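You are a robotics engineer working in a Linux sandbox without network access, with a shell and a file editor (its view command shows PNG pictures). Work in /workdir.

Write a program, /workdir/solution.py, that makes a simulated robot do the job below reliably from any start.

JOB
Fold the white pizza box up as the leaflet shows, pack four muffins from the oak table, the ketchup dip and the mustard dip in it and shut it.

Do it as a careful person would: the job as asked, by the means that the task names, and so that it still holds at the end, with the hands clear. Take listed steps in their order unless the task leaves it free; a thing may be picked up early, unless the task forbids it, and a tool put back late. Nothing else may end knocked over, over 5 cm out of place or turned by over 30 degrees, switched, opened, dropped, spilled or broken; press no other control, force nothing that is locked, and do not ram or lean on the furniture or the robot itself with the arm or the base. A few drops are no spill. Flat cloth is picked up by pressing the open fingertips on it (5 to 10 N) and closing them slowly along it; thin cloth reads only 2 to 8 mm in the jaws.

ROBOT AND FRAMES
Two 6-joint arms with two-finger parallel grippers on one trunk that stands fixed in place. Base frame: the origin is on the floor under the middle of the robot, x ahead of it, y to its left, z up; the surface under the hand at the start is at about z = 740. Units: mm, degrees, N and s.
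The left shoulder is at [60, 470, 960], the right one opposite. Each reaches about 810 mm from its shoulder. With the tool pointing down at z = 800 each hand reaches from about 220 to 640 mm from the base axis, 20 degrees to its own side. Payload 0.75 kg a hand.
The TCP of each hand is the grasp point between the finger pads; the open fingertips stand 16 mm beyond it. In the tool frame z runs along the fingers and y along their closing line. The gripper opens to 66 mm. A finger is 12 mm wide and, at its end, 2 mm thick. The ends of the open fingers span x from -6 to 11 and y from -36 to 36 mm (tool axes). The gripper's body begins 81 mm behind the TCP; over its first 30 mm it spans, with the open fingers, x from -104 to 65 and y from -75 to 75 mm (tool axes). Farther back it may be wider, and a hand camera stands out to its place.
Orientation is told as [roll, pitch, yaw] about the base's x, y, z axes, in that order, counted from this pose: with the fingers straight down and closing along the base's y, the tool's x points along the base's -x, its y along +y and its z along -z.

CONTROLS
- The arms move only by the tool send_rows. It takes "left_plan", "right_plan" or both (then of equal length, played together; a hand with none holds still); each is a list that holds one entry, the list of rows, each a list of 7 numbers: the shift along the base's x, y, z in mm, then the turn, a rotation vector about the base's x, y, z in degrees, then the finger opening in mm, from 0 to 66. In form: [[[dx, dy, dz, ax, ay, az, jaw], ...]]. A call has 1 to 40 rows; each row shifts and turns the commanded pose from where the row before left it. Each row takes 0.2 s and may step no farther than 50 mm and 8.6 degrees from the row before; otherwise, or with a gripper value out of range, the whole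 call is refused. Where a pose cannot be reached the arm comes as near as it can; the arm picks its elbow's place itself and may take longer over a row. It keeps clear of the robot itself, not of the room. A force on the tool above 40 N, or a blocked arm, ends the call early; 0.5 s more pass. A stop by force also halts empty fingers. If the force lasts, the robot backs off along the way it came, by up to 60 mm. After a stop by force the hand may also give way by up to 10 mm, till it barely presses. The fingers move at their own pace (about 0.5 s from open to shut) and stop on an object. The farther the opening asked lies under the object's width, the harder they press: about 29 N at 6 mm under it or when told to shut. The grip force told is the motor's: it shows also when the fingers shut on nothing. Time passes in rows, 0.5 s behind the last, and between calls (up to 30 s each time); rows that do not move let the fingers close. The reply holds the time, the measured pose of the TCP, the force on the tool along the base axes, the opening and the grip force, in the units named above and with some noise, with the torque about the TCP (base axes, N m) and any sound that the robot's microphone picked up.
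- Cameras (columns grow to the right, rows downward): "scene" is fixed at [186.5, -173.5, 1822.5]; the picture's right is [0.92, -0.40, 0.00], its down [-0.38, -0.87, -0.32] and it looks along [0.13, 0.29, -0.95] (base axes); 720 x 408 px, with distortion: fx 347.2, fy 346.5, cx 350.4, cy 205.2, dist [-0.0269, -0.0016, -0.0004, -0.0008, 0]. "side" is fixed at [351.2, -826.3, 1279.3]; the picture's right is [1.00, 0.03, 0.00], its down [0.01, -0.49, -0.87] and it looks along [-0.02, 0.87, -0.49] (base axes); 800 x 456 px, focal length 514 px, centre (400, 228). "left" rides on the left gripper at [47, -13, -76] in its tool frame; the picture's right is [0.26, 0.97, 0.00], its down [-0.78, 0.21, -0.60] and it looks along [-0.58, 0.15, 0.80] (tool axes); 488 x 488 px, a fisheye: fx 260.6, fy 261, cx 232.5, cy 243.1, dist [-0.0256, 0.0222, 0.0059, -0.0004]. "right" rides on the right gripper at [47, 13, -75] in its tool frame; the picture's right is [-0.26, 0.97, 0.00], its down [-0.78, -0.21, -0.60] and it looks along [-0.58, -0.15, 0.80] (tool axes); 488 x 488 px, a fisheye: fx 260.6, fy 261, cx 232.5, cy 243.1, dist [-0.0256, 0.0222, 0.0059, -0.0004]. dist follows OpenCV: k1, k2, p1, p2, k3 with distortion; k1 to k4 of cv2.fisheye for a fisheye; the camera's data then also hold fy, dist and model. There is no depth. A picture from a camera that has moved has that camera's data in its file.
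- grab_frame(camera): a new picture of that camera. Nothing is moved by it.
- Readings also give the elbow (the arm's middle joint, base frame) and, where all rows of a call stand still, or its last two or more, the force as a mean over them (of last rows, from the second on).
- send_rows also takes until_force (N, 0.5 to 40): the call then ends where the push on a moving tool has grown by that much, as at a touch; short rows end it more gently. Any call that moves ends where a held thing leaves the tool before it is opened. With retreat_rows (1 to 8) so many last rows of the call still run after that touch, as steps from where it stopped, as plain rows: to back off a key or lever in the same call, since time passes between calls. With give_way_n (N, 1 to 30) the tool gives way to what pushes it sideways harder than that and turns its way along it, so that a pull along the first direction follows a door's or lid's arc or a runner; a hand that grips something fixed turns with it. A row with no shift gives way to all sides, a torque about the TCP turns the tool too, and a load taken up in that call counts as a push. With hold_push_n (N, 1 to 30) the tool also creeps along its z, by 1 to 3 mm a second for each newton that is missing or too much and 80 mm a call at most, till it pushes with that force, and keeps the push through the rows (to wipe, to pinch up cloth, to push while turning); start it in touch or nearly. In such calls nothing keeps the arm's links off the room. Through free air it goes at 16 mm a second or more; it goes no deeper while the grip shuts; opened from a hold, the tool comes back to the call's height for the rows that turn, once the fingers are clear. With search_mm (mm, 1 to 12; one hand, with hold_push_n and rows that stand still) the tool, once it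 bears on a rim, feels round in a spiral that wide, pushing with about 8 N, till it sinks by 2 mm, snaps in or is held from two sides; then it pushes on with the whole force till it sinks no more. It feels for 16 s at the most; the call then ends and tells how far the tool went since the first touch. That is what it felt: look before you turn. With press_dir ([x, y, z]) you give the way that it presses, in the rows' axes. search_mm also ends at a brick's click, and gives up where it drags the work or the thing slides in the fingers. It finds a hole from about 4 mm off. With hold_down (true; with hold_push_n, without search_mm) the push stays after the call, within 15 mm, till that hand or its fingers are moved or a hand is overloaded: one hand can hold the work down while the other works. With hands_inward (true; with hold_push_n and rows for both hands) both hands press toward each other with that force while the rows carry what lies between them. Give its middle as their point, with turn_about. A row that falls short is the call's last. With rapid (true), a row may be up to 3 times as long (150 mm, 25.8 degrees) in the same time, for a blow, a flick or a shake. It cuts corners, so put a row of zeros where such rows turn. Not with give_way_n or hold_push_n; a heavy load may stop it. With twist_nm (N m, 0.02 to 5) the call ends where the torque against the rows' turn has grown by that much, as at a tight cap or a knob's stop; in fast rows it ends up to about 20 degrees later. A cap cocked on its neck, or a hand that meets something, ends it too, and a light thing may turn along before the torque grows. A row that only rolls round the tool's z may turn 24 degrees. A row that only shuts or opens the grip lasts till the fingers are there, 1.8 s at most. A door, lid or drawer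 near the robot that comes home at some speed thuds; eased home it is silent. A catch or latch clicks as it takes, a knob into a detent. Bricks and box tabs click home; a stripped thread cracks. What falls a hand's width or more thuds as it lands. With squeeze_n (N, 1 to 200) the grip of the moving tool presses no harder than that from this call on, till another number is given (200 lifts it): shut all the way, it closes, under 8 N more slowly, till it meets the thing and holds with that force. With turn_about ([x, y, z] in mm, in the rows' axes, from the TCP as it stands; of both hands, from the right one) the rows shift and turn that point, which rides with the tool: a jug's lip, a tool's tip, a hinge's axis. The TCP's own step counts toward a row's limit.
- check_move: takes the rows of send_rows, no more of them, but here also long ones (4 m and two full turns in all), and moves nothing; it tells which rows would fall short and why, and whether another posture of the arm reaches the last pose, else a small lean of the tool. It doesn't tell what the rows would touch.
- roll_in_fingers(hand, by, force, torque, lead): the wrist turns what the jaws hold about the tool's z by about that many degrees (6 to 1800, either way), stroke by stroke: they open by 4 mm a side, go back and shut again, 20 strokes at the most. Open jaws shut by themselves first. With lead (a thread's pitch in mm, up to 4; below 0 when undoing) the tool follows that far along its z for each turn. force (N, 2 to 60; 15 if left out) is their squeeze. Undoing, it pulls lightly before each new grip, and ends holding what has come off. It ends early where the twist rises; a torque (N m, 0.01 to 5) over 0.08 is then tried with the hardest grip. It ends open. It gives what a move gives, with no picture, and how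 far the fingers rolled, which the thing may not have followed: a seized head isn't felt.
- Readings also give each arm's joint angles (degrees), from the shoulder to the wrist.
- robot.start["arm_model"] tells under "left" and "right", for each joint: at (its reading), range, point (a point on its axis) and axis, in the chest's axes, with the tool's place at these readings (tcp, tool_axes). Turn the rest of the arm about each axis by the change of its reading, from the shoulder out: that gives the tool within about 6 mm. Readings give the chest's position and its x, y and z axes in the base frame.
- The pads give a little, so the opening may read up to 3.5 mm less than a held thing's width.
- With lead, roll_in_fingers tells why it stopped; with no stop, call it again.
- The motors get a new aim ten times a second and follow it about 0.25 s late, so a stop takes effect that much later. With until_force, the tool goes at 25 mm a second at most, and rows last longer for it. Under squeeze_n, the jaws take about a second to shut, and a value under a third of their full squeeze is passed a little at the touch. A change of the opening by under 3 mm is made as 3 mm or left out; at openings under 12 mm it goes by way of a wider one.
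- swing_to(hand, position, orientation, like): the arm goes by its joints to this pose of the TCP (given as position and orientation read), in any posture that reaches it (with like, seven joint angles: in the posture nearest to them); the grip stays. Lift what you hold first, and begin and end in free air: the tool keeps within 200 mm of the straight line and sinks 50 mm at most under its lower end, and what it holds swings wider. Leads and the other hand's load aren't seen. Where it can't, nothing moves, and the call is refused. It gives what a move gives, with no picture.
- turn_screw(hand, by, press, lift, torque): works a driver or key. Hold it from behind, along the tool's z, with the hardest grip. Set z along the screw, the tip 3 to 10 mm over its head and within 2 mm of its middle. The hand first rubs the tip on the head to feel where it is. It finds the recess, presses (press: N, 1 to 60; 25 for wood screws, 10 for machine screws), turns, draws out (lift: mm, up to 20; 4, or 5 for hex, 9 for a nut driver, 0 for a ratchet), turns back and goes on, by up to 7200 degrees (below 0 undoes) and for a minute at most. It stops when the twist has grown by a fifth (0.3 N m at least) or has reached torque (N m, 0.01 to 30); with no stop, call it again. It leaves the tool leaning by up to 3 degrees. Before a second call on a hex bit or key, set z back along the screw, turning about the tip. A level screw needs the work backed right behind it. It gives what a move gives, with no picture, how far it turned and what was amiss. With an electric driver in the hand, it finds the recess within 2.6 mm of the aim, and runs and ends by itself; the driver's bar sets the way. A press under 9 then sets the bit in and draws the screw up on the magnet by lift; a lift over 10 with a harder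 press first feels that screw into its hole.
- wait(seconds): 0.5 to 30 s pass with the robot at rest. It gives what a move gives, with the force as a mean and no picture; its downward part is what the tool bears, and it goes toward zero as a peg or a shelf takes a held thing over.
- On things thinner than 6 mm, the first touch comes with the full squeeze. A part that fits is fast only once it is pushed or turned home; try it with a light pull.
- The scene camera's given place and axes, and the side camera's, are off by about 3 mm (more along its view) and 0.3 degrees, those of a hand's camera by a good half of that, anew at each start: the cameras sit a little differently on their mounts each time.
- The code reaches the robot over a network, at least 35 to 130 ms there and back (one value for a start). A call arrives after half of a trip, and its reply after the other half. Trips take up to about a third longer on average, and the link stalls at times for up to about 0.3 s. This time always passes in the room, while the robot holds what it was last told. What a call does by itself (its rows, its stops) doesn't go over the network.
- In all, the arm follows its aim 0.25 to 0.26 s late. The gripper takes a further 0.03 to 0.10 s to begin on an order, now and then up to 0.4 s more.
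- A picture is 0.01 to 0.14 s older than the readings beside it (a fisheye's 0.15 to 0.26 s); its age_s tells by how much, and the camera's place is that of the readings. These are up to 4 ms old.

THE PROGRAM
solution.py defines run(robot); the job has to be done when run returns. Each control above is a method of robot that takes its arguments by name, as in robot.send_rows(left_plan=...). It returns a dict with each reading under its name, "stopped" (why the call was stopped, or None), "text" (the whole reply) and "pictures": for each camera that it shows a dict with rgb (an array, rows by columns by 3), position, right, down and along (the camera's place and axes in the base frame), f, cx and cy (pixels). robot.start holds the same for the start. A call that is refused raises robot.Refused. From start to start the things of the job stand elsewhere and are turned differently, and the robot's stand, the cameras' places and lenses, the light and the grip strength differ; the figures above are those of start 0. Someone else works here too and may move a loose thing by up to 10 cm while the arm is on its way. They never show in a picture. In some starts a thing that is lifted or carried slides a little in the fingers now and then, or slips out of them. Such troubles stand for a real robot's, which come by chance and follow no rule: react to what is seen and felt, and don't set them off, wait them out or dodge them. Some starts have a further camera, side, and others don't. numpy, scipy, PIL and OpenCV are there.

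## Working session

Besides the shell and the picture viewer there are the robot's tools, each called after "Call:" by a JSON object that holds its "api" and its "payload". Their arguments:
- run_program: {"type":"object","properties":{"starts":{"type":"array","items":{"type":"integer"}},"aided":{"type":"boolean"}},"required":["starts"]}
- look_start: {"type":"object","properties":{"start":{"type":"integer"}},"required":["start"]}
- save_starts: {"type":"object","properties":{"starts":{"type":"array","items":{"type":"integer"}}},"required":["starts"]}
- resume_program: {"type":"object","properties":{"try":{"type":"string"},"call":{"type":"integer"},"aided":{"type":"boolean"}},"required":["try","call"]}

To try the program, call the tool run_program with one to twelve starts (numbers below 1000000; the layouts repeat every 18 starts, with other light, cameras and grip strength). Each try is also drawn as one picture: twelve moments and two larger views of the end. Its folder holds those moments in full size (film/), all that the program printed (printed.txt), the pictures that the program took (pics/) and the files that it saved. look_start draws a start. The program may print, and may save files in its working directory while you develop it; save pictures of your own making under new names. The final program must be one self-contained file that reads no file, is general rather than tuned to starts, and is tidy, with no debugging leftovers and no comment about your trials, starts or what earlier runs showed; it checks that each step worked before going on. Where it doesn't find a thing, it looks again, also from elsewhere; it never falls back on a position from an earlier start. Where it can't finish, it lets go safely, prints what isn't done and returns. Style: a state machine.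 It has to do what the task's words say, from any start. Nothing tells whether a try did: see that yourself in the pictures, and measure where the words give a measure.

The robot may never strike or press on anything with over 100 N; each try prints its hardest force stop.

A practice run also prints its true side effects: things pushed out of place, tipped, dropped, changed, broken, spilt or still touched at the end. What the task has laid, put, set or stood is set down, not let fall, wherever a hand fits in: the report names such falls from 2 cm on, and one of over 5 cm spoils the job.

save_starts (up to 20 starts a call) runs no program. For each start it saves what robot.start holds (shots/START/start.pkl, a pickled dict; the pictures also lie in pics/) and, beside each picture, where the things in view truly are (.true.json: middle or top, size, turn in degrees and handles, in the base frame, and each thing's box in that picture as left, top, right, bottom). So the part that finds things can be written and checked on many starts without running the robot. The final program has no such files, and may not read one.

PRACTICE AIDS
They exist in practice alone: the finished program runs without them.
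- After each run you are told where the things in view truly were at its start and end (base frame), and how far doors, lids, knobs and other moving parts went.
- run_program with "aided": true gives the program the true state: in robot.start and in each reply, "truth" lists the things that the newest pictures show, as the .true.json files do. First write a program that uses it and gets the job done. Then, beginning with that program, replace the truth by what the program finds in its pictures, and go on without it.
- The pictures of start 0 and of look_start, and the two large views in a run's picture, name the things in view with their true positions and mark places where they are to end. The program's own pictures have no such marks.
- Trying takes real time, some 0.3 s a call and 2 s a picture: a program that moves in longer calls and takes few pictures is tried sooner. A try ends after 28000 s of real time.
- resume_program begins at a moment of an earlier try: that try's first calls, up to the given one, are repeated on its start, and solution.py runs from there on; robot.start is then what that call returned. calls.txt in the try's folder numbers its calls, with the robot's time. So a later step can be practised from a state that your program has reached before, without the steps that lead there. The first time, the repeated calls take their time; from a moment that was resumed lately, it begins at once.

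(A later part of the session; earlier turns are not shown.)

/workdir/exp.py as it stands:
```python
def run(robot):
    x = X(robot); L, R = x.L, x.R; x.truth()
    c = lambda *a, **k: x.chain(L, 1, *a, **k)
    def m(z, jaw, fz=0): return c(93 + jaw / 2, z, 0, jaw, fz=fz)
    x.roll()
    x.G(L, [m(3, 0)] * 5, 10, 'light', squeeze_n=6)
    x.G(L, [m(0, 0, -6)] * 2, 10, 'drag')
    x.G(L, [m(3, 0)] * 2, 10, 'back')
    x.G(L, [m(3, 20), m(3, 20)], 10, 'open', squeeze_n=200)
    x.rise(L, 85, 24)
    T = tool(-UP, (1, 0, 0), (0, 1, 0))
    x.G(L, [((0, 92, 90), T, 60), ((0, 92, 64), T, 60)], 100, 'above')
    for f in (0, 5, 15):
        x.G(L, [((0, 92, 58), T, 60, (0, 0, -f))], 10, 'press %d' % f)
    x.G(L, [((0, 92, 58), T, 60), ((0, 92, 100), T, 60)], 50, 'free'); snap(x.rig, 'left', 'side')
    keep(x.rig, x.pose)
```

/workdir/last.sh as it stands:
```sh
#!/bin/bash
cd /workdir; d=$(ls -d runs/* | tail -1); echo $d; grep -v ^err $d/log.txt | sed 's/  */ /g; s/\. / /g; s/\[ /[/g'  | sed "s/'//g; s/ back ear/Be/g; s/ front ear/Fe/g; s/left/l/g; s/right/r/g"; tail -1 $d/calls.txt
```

Call:
{"api": "resume_program", "payload": {"try": "045_start4", "call": 103, "aided": true}}

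```text
start 4: the program ran to its end; ended at 434 s after 19 calls; force stops 0; side effects: sale box is still touched; picture: runs/051_start4/film.png
truly, at the start (base frame, mm): white pizza box middle [400.0, 115.0, 741.0], turned 175.0 degrees; muffin middle [606.0, 378.0, 756.0], turned 129.0 degrees; white pizza box inside top [400.0, 113.0, 743.0], turned 175.0 degrees; muffin middle [495.0, 370.0, 756.0], turned 60.0 degrees; muffin middle [330.0, 407.0, 756.0], turned -29.0 degrees; muffin middle [416.0, 418.0, 756.0], turned 14.0 degrees; ketchup dip middle [380.0, -469.0, 755.0], turned 65.0 degrees; mustard dip middle [643.0, -231.0, 755.0], turned -150.0 degrees; white pizza box inner wall middle [417.0, 303.0, 741.0], turned to -0.0 degrees (shut 90.0, open 0.0); white pizza box wall top middle [414.0, 271.0, 741.0], turned to -0.0 degrees (shut 90.0, open 0.0); white pizza box front wall middle [411.0, 240.0, 741.0], turned to -0.0 degrees (shut 90.0, open 0.0); white pizza box right front ear middle [291.0, 247.0, 741.0], turned to -0.0 degrees (shut 90.0, open 0.0); white pizza box right back ear middle [270.0, 3.0, 741.0], turned to 0.0 degrees (shut 90.0, open 0.0); white pizza box right lid wing middle [270.0, -124.0, 741.0], turned to 0.0 degrees (shut 90.0, open 0.0); white pizza box left front ear middle [530.0, 227.0, 741.0], turned to -0.0 degrees (shut 90.0, open 0.0); white pizza box back wall middle [389.0, -10.0, 741.0], turned to -0.0 degrees (shut 90.0, open 0.0)
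truly, at the end (base frame, mm): white pizza box middle [393.0, 30.0, 741.0], turned 179.0 degrees; muffin middle [606.0, 378.0, 756.0], turned 129.0 degrees; white pizza box inside top [393.0, 29.0, 743.0], turned 179.0 degrees; muffin middle [495.0, 370.0, 756.0], turned 60.0 degrees; muffin middle [330.0, 407.0, 756.0], turned -29.0 degrees; muffin middle [416.0, 418.0, 756.0], turned 14.0 degrees; ketchup dip middle [380.0, -469.0, 755.0], turned 65.0 degrees; mustard dip middle [643.0, -231.0, 755.0], turned -150.0 degrees; white pizza box back wall middle [391.0, -95.0, 742.0], turned to 0.3 degrees (shut 90.0, open 0.0); white pizza box left back ear middle [454.0, -65.0, 770.0], turned to 88.8 degrees (shut 90.0, open 0.0); white pizza box wall top middle [394.0, 124.0, 800.0], turned to 69.6 degrees (shut 90.0, open 0.0); white pizza box right back ear middle [329.0, -62.0, 771.0], turned to 89.7 degrees (shut 90.0, open 0.0); white pizza box inner wall middle [394.0, 120.0, 773.0], turned to 108.5 degrees (shut 90.0, open 0.0); white pizza box front wall middle [394.0, 127.0, 770.0], turned to 89.8 degrees (shut 90.0, open 0.0); white pizza box left front ear middle [457.0, 123.0, 770.0], turned to 89.6 degrees (shut 90.0, open 0.0); white pizza box right front ear middle [332.0, 125.0, 771.0], turned to 89.6 degrees (shut 90.0, open 0.0)
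truly, parts that move: white pizza box inner wall turns from 90 (shut) to 0 (open) degrees: -0 at the start, -0 to 109.9 on the way, 108.5 at the end; white pizza box wall top turns from 90 (shut) to 0 (open) degrees: -0 at the start, -0 to 97.1 on the way, 69.6 at the end; white pizza box front wall turns from 90 (shut) to 0 (open) degrees: -0 at the start, -0 to 90.5 on the way, 89.8 at the end; white pizza box right front ear turns from 90 (shut) to 0 (open) degrees: -0 at the start, -0 to 93.2 on the way, 89.6 at the end; white pizza box right back ear turns from 90 (shut) to 0 (open) degrees: 0 at the start, 0 to 89.7 on the way, 89.7 at the end; white pizza box right lid wing turns from 90 (shut) to 0 (open) degrees: 0 at the start, 0 to 0 on the way, 0 at the end; white pizza box left front ear turns from 90 (shut) to 0 (open) degrees: -0 at the start, -0 to 92.3 on the way, 89.6 at the end; white pizza box back wall turns from 90 (shut) to 0 (open) degrees: -0 at the start, -0 to 0.3 on the way, 0.3 at the end
```

```bash
cd /workdir; ./last.sh | cut -c1-400 | sed 's/, [lr][FB]e: [0-9.]*//g'
```

```text
runs/051_start4
down {inner wall: 50.5, front wall: 89.6, wall top: 97.1} ([-3.0, 1.0, -1.0], 0, 0)
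 l aim [0 80 4.] -y [2.2 59.4 6.1] +y [2.3 98.2 5.9] w 38.8 f 2.0 F [-5.7 7.6 4.6]
pinch {front wall: 90.0, inner wall: 109.9, wall top: 70.2} ([-3.0, -0.0, -1.0], 0, 0)
 l aim [-0 93 4.] -y [2.9 89.3 5.1] +y [2.9 97.7 5.1] w 8.4 f 17.9 F [10.2 -8.3 -5.5]
light {front wall: 90.0, inner wall: 109.8, wall top: 70.2} ([-3.0, -0.0, -1.0], 0, 0)
 l aim [-0 93 4.] -y [2.8 89.3 5.1] +y [2.8 97.7 5.1] w 8.4 f 18.5 F [9.4 -7.2 -6.3]
drag {front wall: 89.9, inner wall: 109.2, wall top: 70.9} ([-3.0, -0.0, -1.0], 0, 0)
 l aim [0 93 1.] -y [2.8 89.2 5 ] +y [2.8 97.6 5 ] w 8.4 f 18.2 F [-0.1 0.7 14.2]
back {front wall: 89.9, inner wall: 108.8, wall top: 71.3} ([-3.0, -0.0, -1.0], 0, 0)
 l aim [-0 93 4.] -y [2.7 89.3 5 ] +y [2.7 97.7 5 ] w 8.4 f 18.4 F [7.4 -5.9 -8.8]
open {front wall: 89.8, inner wall: 108.9, wall top: 69.5} ([-3.0, -0.0, -1.0], 0, 0)
 l aim [-0 93 4.] -y [1.5 83.4 5.4] +y [1.5 103.9 5.4] w 20.5 f 0.1 F [1.4 -1.1 -4.9]
above {wall top: 69.5, inner wall: 108.7, front wall: 89.8} ([-3.0, -0.0, -1.0], 0, 0)
 l aim [0 92 64.] -y [-31 92.1 65.4] +y [29.4 91.9 65.5] w 60.4 f 0.1 F [0.9 -0.9 3.3]
press 0 {wall top: 69.6, inner wall: 108.6, front wall: 89.9} ([-3.0, -0.0, -1.0], 0, 0)
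 l aim [0 92 58.] -y [-31 92.1 60.3] +y [29.4 91.7 60.4] w 60.4 f 0.1 F [1.8 -1.5 10.7]
press 5 {wall top: 69.7, inner wall: 108.5, front wall: 89.8} ([-3.0, -0.0, -1.0], 0, 0)
 l aim [0 92 58.] -y [-30.9 92.2 60.2] +y [29.5 91.8 60.4] w 60.4 f 0.1 F [0.6 0.2 14.2]
press 15 {wall top: 69.8, inner wall: 108.4, front wall: 89.8} ([-3.0, -0.0, -1.0], 0, 0)
 l aim [0 92 58.] -y [-30.9 92.3 60.1] +y [29.5 91.9 60.3] w 60.4 f 0.0 F [3.1 -3.2 23.2]
free {lBe: 88.8, wall top: 69.6, inner wall: 108.5, front wall: 89.8} ([-3.0, -0.0, -1.0], 0, 0)
 l aim [0 92 100.] -y [-29.5 91.6 101.3] +y [30.9 91.2 101.5] w 60.4 f 0.0 F [-0.1 -1.1 -4.8]
122 433.9 s grab_frame
```

```bash
cd /workdir && ls && cat mk.sh last.sh
```

```text
__pycache__
base.py
clr.py
exp.py
fit1.py
fit2.py
fit3.py
fit4.py
fit5.py
fit6.py
fit7.py
fit8.py
geo.py
kin.py
last.sh
mk.sh
mock.py
mont.py
pics
plan.py
runs
shots
solution.py
src
start0
t.py
t_blank.py
tmp
#!/bin/bash
# mk.sh exp.py [state.pkl]
cd /workdir; cat src/[a-w]_*.py src/[xy]_*.py $1 > solution.py
[ -n "$2" ] && echo "STATE = '$(base64 -w0 $2)'" >> solution.py
python3 -m py_compile solution.py
#!/bin/bash
cd /workdir; d=$(ls -d runs/* | tail -1); echo $d; grep -v ^err $d/log.txt | sed 's/  */ /g; s/\. / /g; s/\[ /[/g'  | sed "s/'//g; s/ back ear/Be/g; s/ front ear/Fe/g; s/left/l/g; s/right/r/g"; tail -1 $d/calls.txt
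```

```bash
cd /workdir && cat src/a_core.py src/b_box.py src/c_rig.py src/d_fold.py
```

```text
import re

import numpy as np
import cv2
from scipy.ndimage import gaussian_filter1d, map_coordinates
from scipy.optimize import least_squares
from scipy.spatial.transform import Rotation

TABLE = 740.0
CARD = 3.0
FLOOR = TABLE + CARD


class Failed(Exception):
    """A step that cannot be finished."""


# ---------------------------------------------------------------- geometry

def vec(*a):
    return np.array(a, float)


def unit(v):
    v = np.asarray(v, float)
    return v / np.linalg.norm(v, axis=-1, keepdims=True)


def sind(a):
    return np.sin(np.radians(a))


def cosd(a):
    return np.cos(np.radians(a))


def atand(y, x):
    return np.degrees(np.arctan2(y, x))


def rx(a):
    return np.array([[1, 0, 0], [0, cosd(a), -sind(a)], [0, sind(a), cosd(a)]])


def ry(a):
    return np.array([[cosd(a), 0, sind(a)], [0, 1, 0], [-sind(a), 0, cosd(a)]])


def rz(a):
    return np.array([[cosd(a), -sind(a), 0], [sind(a), cosd(a), 0], [0, 0, 1]])


def turn(v):
    return cv2.Rodrigues(np.radians(np.asarray(v, float)))[0]


def turn_of(R):
    return Rotation.from_matrix(R).as_rotvec(degrees=True)


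DOWN = np.diag([-1.0, 1.0, -1.0])


# -------------------------------------------------------------------- arms

HANDS = ("left", "right")
TIP = vec(4.5, 0, 15.5)                       # middle of the fingertips' ends, tool frame
JOINT_LOW = vec(-172, -100, 12, -172, 6, -172)
JOINT_HIGH = vec(172, 68, 170, 172, 122, 172)
STIFFNESS = vec(150, 250, 230, 60, 150, 30)    # N m per radian
CAL_SIGMA = vec(*[0.5] * 3, *[2.0] * 3, *[0.25] * 3, *[5.0] * 3, *[0.25] * 3, *[1.8] * 3)


class Arm:
    """One arm: its kinematics, its calibration and the command it was last given.

    Poses are those of the fingertips' middle. `cal` holds the joints' zero
    errors, the turn and shift of the arm's foot, and those of the camera's mount.
    """

    def __init__(self, name, start):
        self.name = name
        self.sign = -1 if name == "left" else 1
        self.shoulder = vec(60, -470 * self.sign, 960)
        self.cal = np.zeros(18)
        self.jaw = 66.0
        camera = start["pictures"][name]
        self.read(start)
        self.mount_R = self.read_R.T @ camera_axes(camera)
        self.mount_p = vec(47.05, 12.3 * self.sign, -75.45) - TIP
        self.restart()

    def read(self, reply):
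        angles = reply[self.name + "_orientation"]
        self.read_R = Rotation.from_euler("xyz", angles, degrees=True).as_matrix() @ DOWN
        self.read_p = np.array(reply[self.name + "_position"]) + self.read_R @ TIP
        q = np.array(reply[self.name + "_joint angles"], float)[[0, 1, 3, 4, 5, 6]]
        fine = self.solve(self.read_p, self.read_R)
        self.q = fine if fine is not None and np.abs(fine - q).max() < 3 else q
        self.width = reply[self.name + "_width"]
        self.force = np.array(reply[self.name + "_force"])

    def restart(self):
        """Take the command to be where the arm is, as at the start and after a stop."""
        self.aim = self.q.copy()
        self.bias, self.slack, self.strain, self.push = np.zeros(6), np.zeros(6), np.zeros(6), np.zeros(3)
        self.cmd = self.links(self.aim + self.lead(self.aim))[2:]

    def links(self, q):
        upper = rz(self.sign * q[0]) @ ry(q[1])
        elbow = self.shoulder + upper @ vec(60, 0, 300)
        fore = upper @ ry(q[2])
        wrist = elbow + 300 * fore[:, 2]
        R = fore @ rz(self.sign * q[3]) @ ry(q[4]) @ rz(self.sign * q[5])
        return elbow, wrist, wrist + R @ (TIP + vec(0, 0, 200)), R

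    def solve(self, p, R):
        w = p - R @ (TIP + vec(0, 0, 200)) - self.shoulder
        reach, upper, crook = np.linalg.norm(w), np.hypot(60, 300), atand(60, 300)
        if not 50 < reach < upper + 300:
            return None
        heading = atand(w[1], w[0])
        lift = np.degrees(np.arccos((upper ** 2 + reach ** 2 - 300 ** 2) / (2 * upper * reach)))
        bend = np.degrees(np.arccos((reach ** 2 - upper ** 2 - 300 ** 2) / (600 * upper)))
        q2, q3 = atand(np.hypot(w[0], w[1]), w[2]) - lift - crook, bend + crook
        M = (rz(heading) @ ry(q2 + q3)).T @ R
        return vec(self.sign * heading, q2, q3, self.sign * atand(M[1, 2], M[0, 2]),
                   np.degrees(np.arccos(np.clip(M[2, 2], -1, 1))), self.sign * atand(M[2, 1], -M[2, 0]))

    def pose(self, q=None, cal=None):
        """The true pose at these joint readings."""
        cal = self.cal if cal is None else cal
        p, R = self.links((self.q if q is None else q) + cal[:6])[2:]
        foot = turn(cal[6:9])
        return self.shoulder + foot @ (p - self.shoulder) + cal[9:12], foot @ R

    def joints(self, p, R):
        """The joint readings for a true pose, or None out of reach."""
        foot = turn(self.cal[6:9])
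        q = self.solve(self.shoulder + foot.T @ (p - self.cal[9:12] - self.shoulder), foot.T @ R)
        if q is None:
            return None
        q = q - self.cal[:6]
        return q if (q > JOINT_LOW).all() and (q < JOINT_HIGH).all() else None

    def camera(self, q, cal=None):
        cal = self.cal if cal is None else cal
        p, R = self.pose(q, cal)
        return R @ turn(cal[12:15]) @ self.mount_R, p + R @ (self.mount_p + cal[15:18])

    def torque(self, q, force):
        """The joint torques with which the fingertips exert this force."""
        tip = self.links(q)[2]
        return np.array([(self.links(q + 0.01 * d)[2] - tip) @ force for d in np.eye(6)]) / np.radians(10)

    def lead(self, q):
        """How far the command must lie ahead of the joints to beat their friction and sag, and to push."""
        lever = np.hypot(*(self.links(q)[1] - self.shoulder)[:2]) / 400
        band = vec(0.17, 0.46 + 0.65 * lever, 0.44, 0.15, 0.2, 0.17)
        return band * self.slack + vec(0, -1.27 * lever, -0.3, 0, 0, 0) + self.bias + self.strain

    def row(self, aim, jaw, push):
        """The row that takes the joints to `aim`, where the fingertips exert the force `push`."""
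        strain = np.degrees(self.torque(aim, push) / STIFFNESS) if push.any() else np.zeros(6)
        self.slack = np.clip(self.slack + (aim - self.aim + 0.5 * (strain - self.strain)) / 0.15, -1, 1)
        self.bias *= np.exp(-np.abs(aim - self.aim).max() / 15)
        self.aim, self.jaw, self.push, self.strain = aim, jaw, push, strain
        p, R = self.links(aim + self.lead(aim))[2:]
        step = np.r_[(p - R @ TIP) - (self.cmd[0] - self.cmd[1] @ TIP), turn_of(R @ self.cmd[1].T)]
        self.cmd = (p, R)
        return np.r_[step, jaw]


# ----------------------------------------------------------------- cameras

def camera_axes(picture):
    return Rotation.from_matrix(np.array([picture["right"], picture["down"], picture["along"]]).T).as_matrix()


class View:
    """A picture with the camera's model and pose."""

    def __init__(self, picture, arm=None):
        self.arm = arm
        self.rgb = cv2.GaussianBlur(np.asarray(picture["rgb"], np.float32), (0, 0), 0.7)
        self.R, self.p = camera_axes(picture), np.array(picture["position"], float)
        self.focal = vec(picture["f"], picture.get("fy", picture["f"]))
        self.centre = vec(picture["cx"], picture["cy"])
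        self.dist = np.r_[picture.get("dist", []), np.zeros(5)]
        self.fisheye = picture.get("model") == "fisheye"
        self.clear = np.ones(self.rgb.shape[:2], np.float32)
        if arm:
            R = self.R @ arm.mount_R.T
            q = arm.solve(self.p - R @ arm.mount_p, R)
            self.q = q if q is not None and np.abs(q - arm.q).max() < 5 else arm.q
            self.width = arm.width
            self.place()
            self.mask_hand()

    def place(self, cal=None):
        self.R, self.p = self.arm.camera(self.q, cal)

    def mask_hand(self):
        """Blank out the hand's own fingers and body, and the fisheye's dark corners."""
        h, w = self.clear.shape
        y, x = np.mgrid[:h, :w]
        self.clear[np.hypot(x - self.centre[0], y - self.centre[1]) > 1.08 * self.focal[0]] = 0
        self.clear[int(self.centre[1] + 0.72 * self.focal[1]):] = 0
        for side in (1, -1):
            for part in finger_parts(self.width, side):
                a, b = np.triu_indices(len(part), 1)
                t = np.linspace(0, 1, 8)[:, None, None]
                points = (part[a] * t + part[b] * (1 - t)).reshape(-1, 3)
                uv = self.project(points, self.arm.mount_R, self.arm.mount_p + self.arm.cal[15:18])
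                hull = cv2.convexHull(uv.round().astype(np.int32))
                cv2.fillConvexPoly(self.clear, hull, 0)
                cv2.polylines(self.clear, [hull], True, 0, 14)

    def project(self, P, R=None, p=None):
        Q = (np.asarray(P, float) - (self.p if p is None else p)) @ (self.R if R is None else R)
        k = self.dist
        if self.fisheye:
            r = np.hypot(Q[..., 0], Q[..., 1]) + 1e-9
            t = np.arctan2(r, Q[..., 2])
            t2 = np.minimum(t * t, 2.5)
            xy = Q[..., :2] * (t * (1 + t2 * (k[0] + t2 * (k[1] + t2 * (k[2] + t2 * k[3])))) / r)[..., None]
        else:
            x, y = np.moveaxis(Q[..., :2] / np.maximum(Q[..., 2:], 1e-3), -1, 0)
            r2 = np.minimum(x * x + y * y, 3)
            s = 1 + r2 * (k[0] + r2 * (k[1] + r2 * k[4]))
            xy = np.stack([x * s + 2 * k[2] * x * y + k[3] * (r2 + 2 * x * x),
                           y * s + k[2] * (r2 + 2 * y * y) + 2 * k[3] * x * y], -1)
        return xy * self.focal + self.centre

    def sample(self, uv):
        """Colours at these pixels, and whether each shows the room."""
        flat = np.clip(uv, -1e4, 1e4).reshape(-1, uv.shape[-2], 2).astype(np.float32)
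        rgb = cv2.remap(self.rgb, flat, None, cv2.INTER_LINEAR)
        clear = cv2.remap(self.clear, flat, None, cv2.INTER_LINEAR) > 0.99
        return rgb.reshape(*uv.shape[:-1], 3), clear.reshape(uv.shape[:-1])

    def plan(self, xs, ys, z):
        """The picture as a map of the level z: rows go along x, columns along y."""
        X, Y = np.meshgrid(xs, ys, indexing="ij")
        return self.sample(self.project(np.stack([X, Y, np.full(X.shape, z)], -1)))


def finger_parts(width, side):
    """Convex pieces of one finger, in the fingertip frame."""
    y = width / 2
    blade = [(-5, y - 0.5, 0), (5, y - 0.5, 0), (-5, y + 1.5, 0), (5, y + 1.5, 0), (-30, y + 5, -70),
             (26, y + 5, -70), (-30, y + 26, -70), (26, y + 26, -70), (-26, y + 26, -58), (22, y + 26, -58)]
    block = [(x, y + d, z) for x in (-30, 26) for d in (4, 26) for z in (-68, -94)]
    return [np.array(part, float) * (1, side, 1) for part in (blade, block)]


# --------------------------------------------------------- the folded box

def mirrored(half):
    return half + [(-x, y) for x, y in half[::-1]]


# Panel: its parent, a point on its crease, the way out from the crease, and its outline on the flat blank.
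PANELS = {
    "bottom": (None, (0, 0), (0, 1), mirrored([(91.5, 96.6), (91.5, -96.6)])),
    "front": ("bottom", (0, 96.6), (0, 1), mirrored([(93.2, 153.7), (93.2, 96.6)])),
    "rim": ("front", (0, 153.7), (0, 1), mirrored([(88.9, 160.3), (88.9, 153.7)])),
    "inner": ("rim", (0, 160.3), (0, 1), mirrored([(86.1, 215.9), (88.9, 160.3)])),
    "back": ("bottom", (0, -96.6), (0, -1), mirrored([(92, -96.6), (92, -153.4)])),
    "lid": ("back", (0, -153.4), (0, -1), mirrored([(86.8, -153.4), (86.8, -336.8)])),
    "flap": ("lid", (0, -336.8), (0, -1), mirrored([(82.2, -336.8), (70.6, -384.8)])),
}
for s in (1, -1):
    PANELS["side", s] = ("bottom", (91.5 * s, 0), (s, 0),
                         [(x * s, y) for x, y in ((91.5, 93.6), (148.8, 93.6), (148.8, -93.6), (91.5, -93.6))])
    PANELS["wing", s] = ("lid", (86.8 * s, 0), (s, 0),
                         [(x * s, y) for x, y in ((86.8, -161), (98, -162.6), (106, -168), (118, -182), (136, -213.6),
                                                  (136, -310.8), (86.8, -329.7))])
    for t in (1, -1):
        PANELS["ear", s, t] = (("side", s), (0, 93.3 * t), (0, t),
                               [(x * s, y * t) for x, y in ((94.8, 93.3), (94.8, 153.6), (136.7, 153.6), (146.8, 133.4),
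                                                            (146.8, 93.3))])


def folded(name, angles, P):
    """Where points of one panel, given on the flat blank, lie when the creases stand at these angles."""
    P = np.asarray(P, float)
    while name != "bottom":
        parent, point, out, _ = PANELS[name]
        pivot = vec(*point, -CARD / 2)
        P = (P - pivot) @ turn(angles.get(name, 0) * vec(out[1], -out[0], 0)).T + pivot
        name = parent
    return P


# ------------------------------------------------------------------ motion

def frame(pointing, closing):
    """The tool's axes with the fingers along `pointing` and the jaws' line near `closing`."""
    z = unit(pointing)
    x = unit(np.cross(closing, z))
    return np.stack([x, np.cross(z, x), z], 1)


def leaning(heading, tilt):
    """The direction `tilt` degrees off straight down, toward `heading`."""
    return vec(sind(tilt) * cosd(heading), sind(tilt) * sind(heading), -cosd(tilt))


class Rig:
    """Both arms and the cameras, behind the robot's calls."""

    def __init__(self, robot):
        self.robot = robot
        self.left, self.right = self.arms = [Arm(name, robot.start) for name in HANDS]
        self.scene_pose = None

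    def look(self, arm=None):
        name = arm.name if arm else "scene"
        view = View(self.robot.grab_frame(camera=name)["pictures"][name], arm)
        if not arm and self.scene_pose:
            view.R, view.p = self.scene_pose
        return view

    def play(self, aims, **options):
        """Send joint aims, {arm: [(joints, jaw), ...]}, as rows. Returns why it stopped early, if it did."""
        rows = {arm: [] for arm in aims}
        for step in zip(*aims.values()):
            steps = [arm.row(*aim) for arm, aim in zip(aims, step)]
            parts = int(max(max(np.linalg.norm(s[:3]) / 48, np.linalg.norm(s[3:6]) / 8.3) for s in steps)) + 1
            for arm, s in zip(aims, steps):
                rows[arm] += [[float(v) for v in (*(s[:6] / parts), s[6])]] * parts
        done, count = 0, len(next(iter(rows.values())))
        while done < count:
            plans = {arm.name + "_plan": [r[done:done + 40]] for arm, r in rows.items()}
            self.note(self.robot.send_rows(**plans, **options))
            why = self.reply["stopped"]
            if why and "left the tool" in why:
                done += int(re.search(r"row (\d+)", why).group(1))
                say('   (left at row', done, 'of', count, ')')
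            elif why:
                for arm in aims:
                    arm.restart()
                return why
            else:
                done += 40
        return None

    def note(self, reply):
        self.reply = reply
        for arm in self.arms:
            arm.read(reply)

    def swing(self, arm, p, R):
        """Go to a pose given outright, so that the command is known exactly from here on."""
        arm.restart()
        arm.aim = arm.joints(p, R)
        p, R = arm.cmd = arm.links(arm.aim + arm.lead(arm.aim))[2:]
        self.note(self.robot.swing_to(hand=arm.name, position=(p - R @ TIP).tolist(),
                                      orientation=Rotation.from_matrix(R @ DOWN).as_euler("xyz", degrees=True).tolist(),
                                      like=np.insert(arm.aim, 2, 0).tolist()))

    def wait(self, seconds):
        self.note(self.robot.wait(seconds=seconds))

    def move(self, paths, speed=100.0, **options):
        """Take the fingertips in straight lines through poses: {arm: [(point, axes, jaw[, push]), ...]}."""
        aims = {arm: [] for arm in paths}
        last = {arm: (arm.aim, arm.jaw, arm.push) for arm in paths}
        for keys in zip(*paths.values()):
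            goals, count = {}, 1
            for arm, (p, R, jaw, *push) in zip(paths, keys):
                q = arm.joints(p, R)
                if q is None:
                    raise Failed(f"the {arm.name} hand cannot reach {np.round(p)}")
                goals[arm] = (q, jaw, vec(*push[0]) if push else np.zeros(3))
                way = np.linalg.norm(p - arm.pose(last[arm][0])[0]) / (0.2 * speed)
                count = max(count, way, np.abs(q - last[arm][0]).max() / min(7.0, 2 + 0.04 * speed),
                            np.linalg.norm(goals[arm][2] - last[arm][2]) / 4)
            for arm in paths:
                (qa, ja, fa), (qb, jb, fb) = last[arm], goals[arm]
                for t in np.linspace(0, 1, int(np.ceil(count)) + 1)[1:]:
                    aims[arm].append((self.between(arm, qa, qb, t), ja + t * (jb - ja), fa + t * (fb - fa)))
            last = goals
        return self.play(aims, **options)

    @staticmethod
    def between(arm, qa, qb, t):
        """Joints part of the way along a straight line, with the wrist rolling evenly."""
        q = qa + t * (qb - qa)
        (pa, Ra), (pb, Rb) = arm.pose(qa), arm.pose(qb)
        for _ in range(2):
            R = frame(Ra[:, 2] + t * (Rb[:, 2] - Ra[:, 2]), arm.pose(q)[1][:, 1])
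            straight = arm.joints(pa + t * (pb - pa), R)
            if straight is None:
                break
            q = np.r_[straight[:5], q[5]]
        return q

    def settle(self, *arms, tolerance=1.0, tries=3):
        """In free air, learn what the joints lack of their aim and make it good."""
        for _ in range(tries):
            off = [a for a in arms if np.linalg.norm(a.pose()[0] - a.pose(a.aim)[0]) > tolerance]
            if not off:
                break
            for arm in off:
                lack = arm.aim - arm.q
                arm.bias += np.clip(lack, -3, 3) * np.where(lack * arm.slack < 0, 0.7, 0.9)
                arm.slack = np.where(np.abs(lack) > 0.12, np.sign(lack), arm.slack)
            self.play({arm: [(arm.aim, arm.jaw, arm.push)] * 2 for arm in off})


# ----------------------------------------------------------------- folding

UP = vec(0, 0, 1)
TOUCH = 1.0                                    # the pads touch this far ahead of the fingertips


def tool(pointing, closing, camera):
    """The tool's axes as `frame` gives them, with the hand's camera on the side toward `camera`."""
    R = frame(pointing, closing)
    return R if R[:, 0] @ camera > 0 else R @ rz(180)


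class Crease:
    """A level crease as one hand works it: a point on it, the way out to the panel's free edge and how far that is,
    and the way along it toward which the hand leans."""

    def __init__(self, point, out, depth, side, lean):
        self.point, self.out, self.depth, self.side, self.lean = vec(*point, 0), vec(*out, 0), depth, vec(*side, 0), lean

    def pad(self, r, z, tilt, jaw, inward=0.0, upward=0.0):
        """The pose with the low corner of the outer finger's pad r out from the crease and z above the card."""
        out, up = self.out * cosd(tilt) - UP * sind(tilt), UP * cosd(tilt) + self.out * sind(tilt)
        R = tool(-up * cosd(self.lean) - self.side * sind(self.lean), out, self.side)
        p = self.point + r * self.out + (z + TOUCH) * UP - out * jaw / 2 + up * 5.5 * sind(self.lean)
        return p, R, jaw, upward * UP - inward * self.out

    def at(self, angle, tilt, jaw, force):
        """The pose in which that pad holds the panel up at this angle."""
        slope = max(angle, 90 - tilt)
        r = self.depth * cosd(angle) + 1.5 * sind(angle) - 11 * cosd(slope)
        z = self.depth * sind(angle) - 1.5 * cosd(angle) - 11 * sind(slope) - 1.5
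        return self.pad(r, max(z, -1.5), tilt, jaw, force * sind(slope), force * cosd(slope))
```

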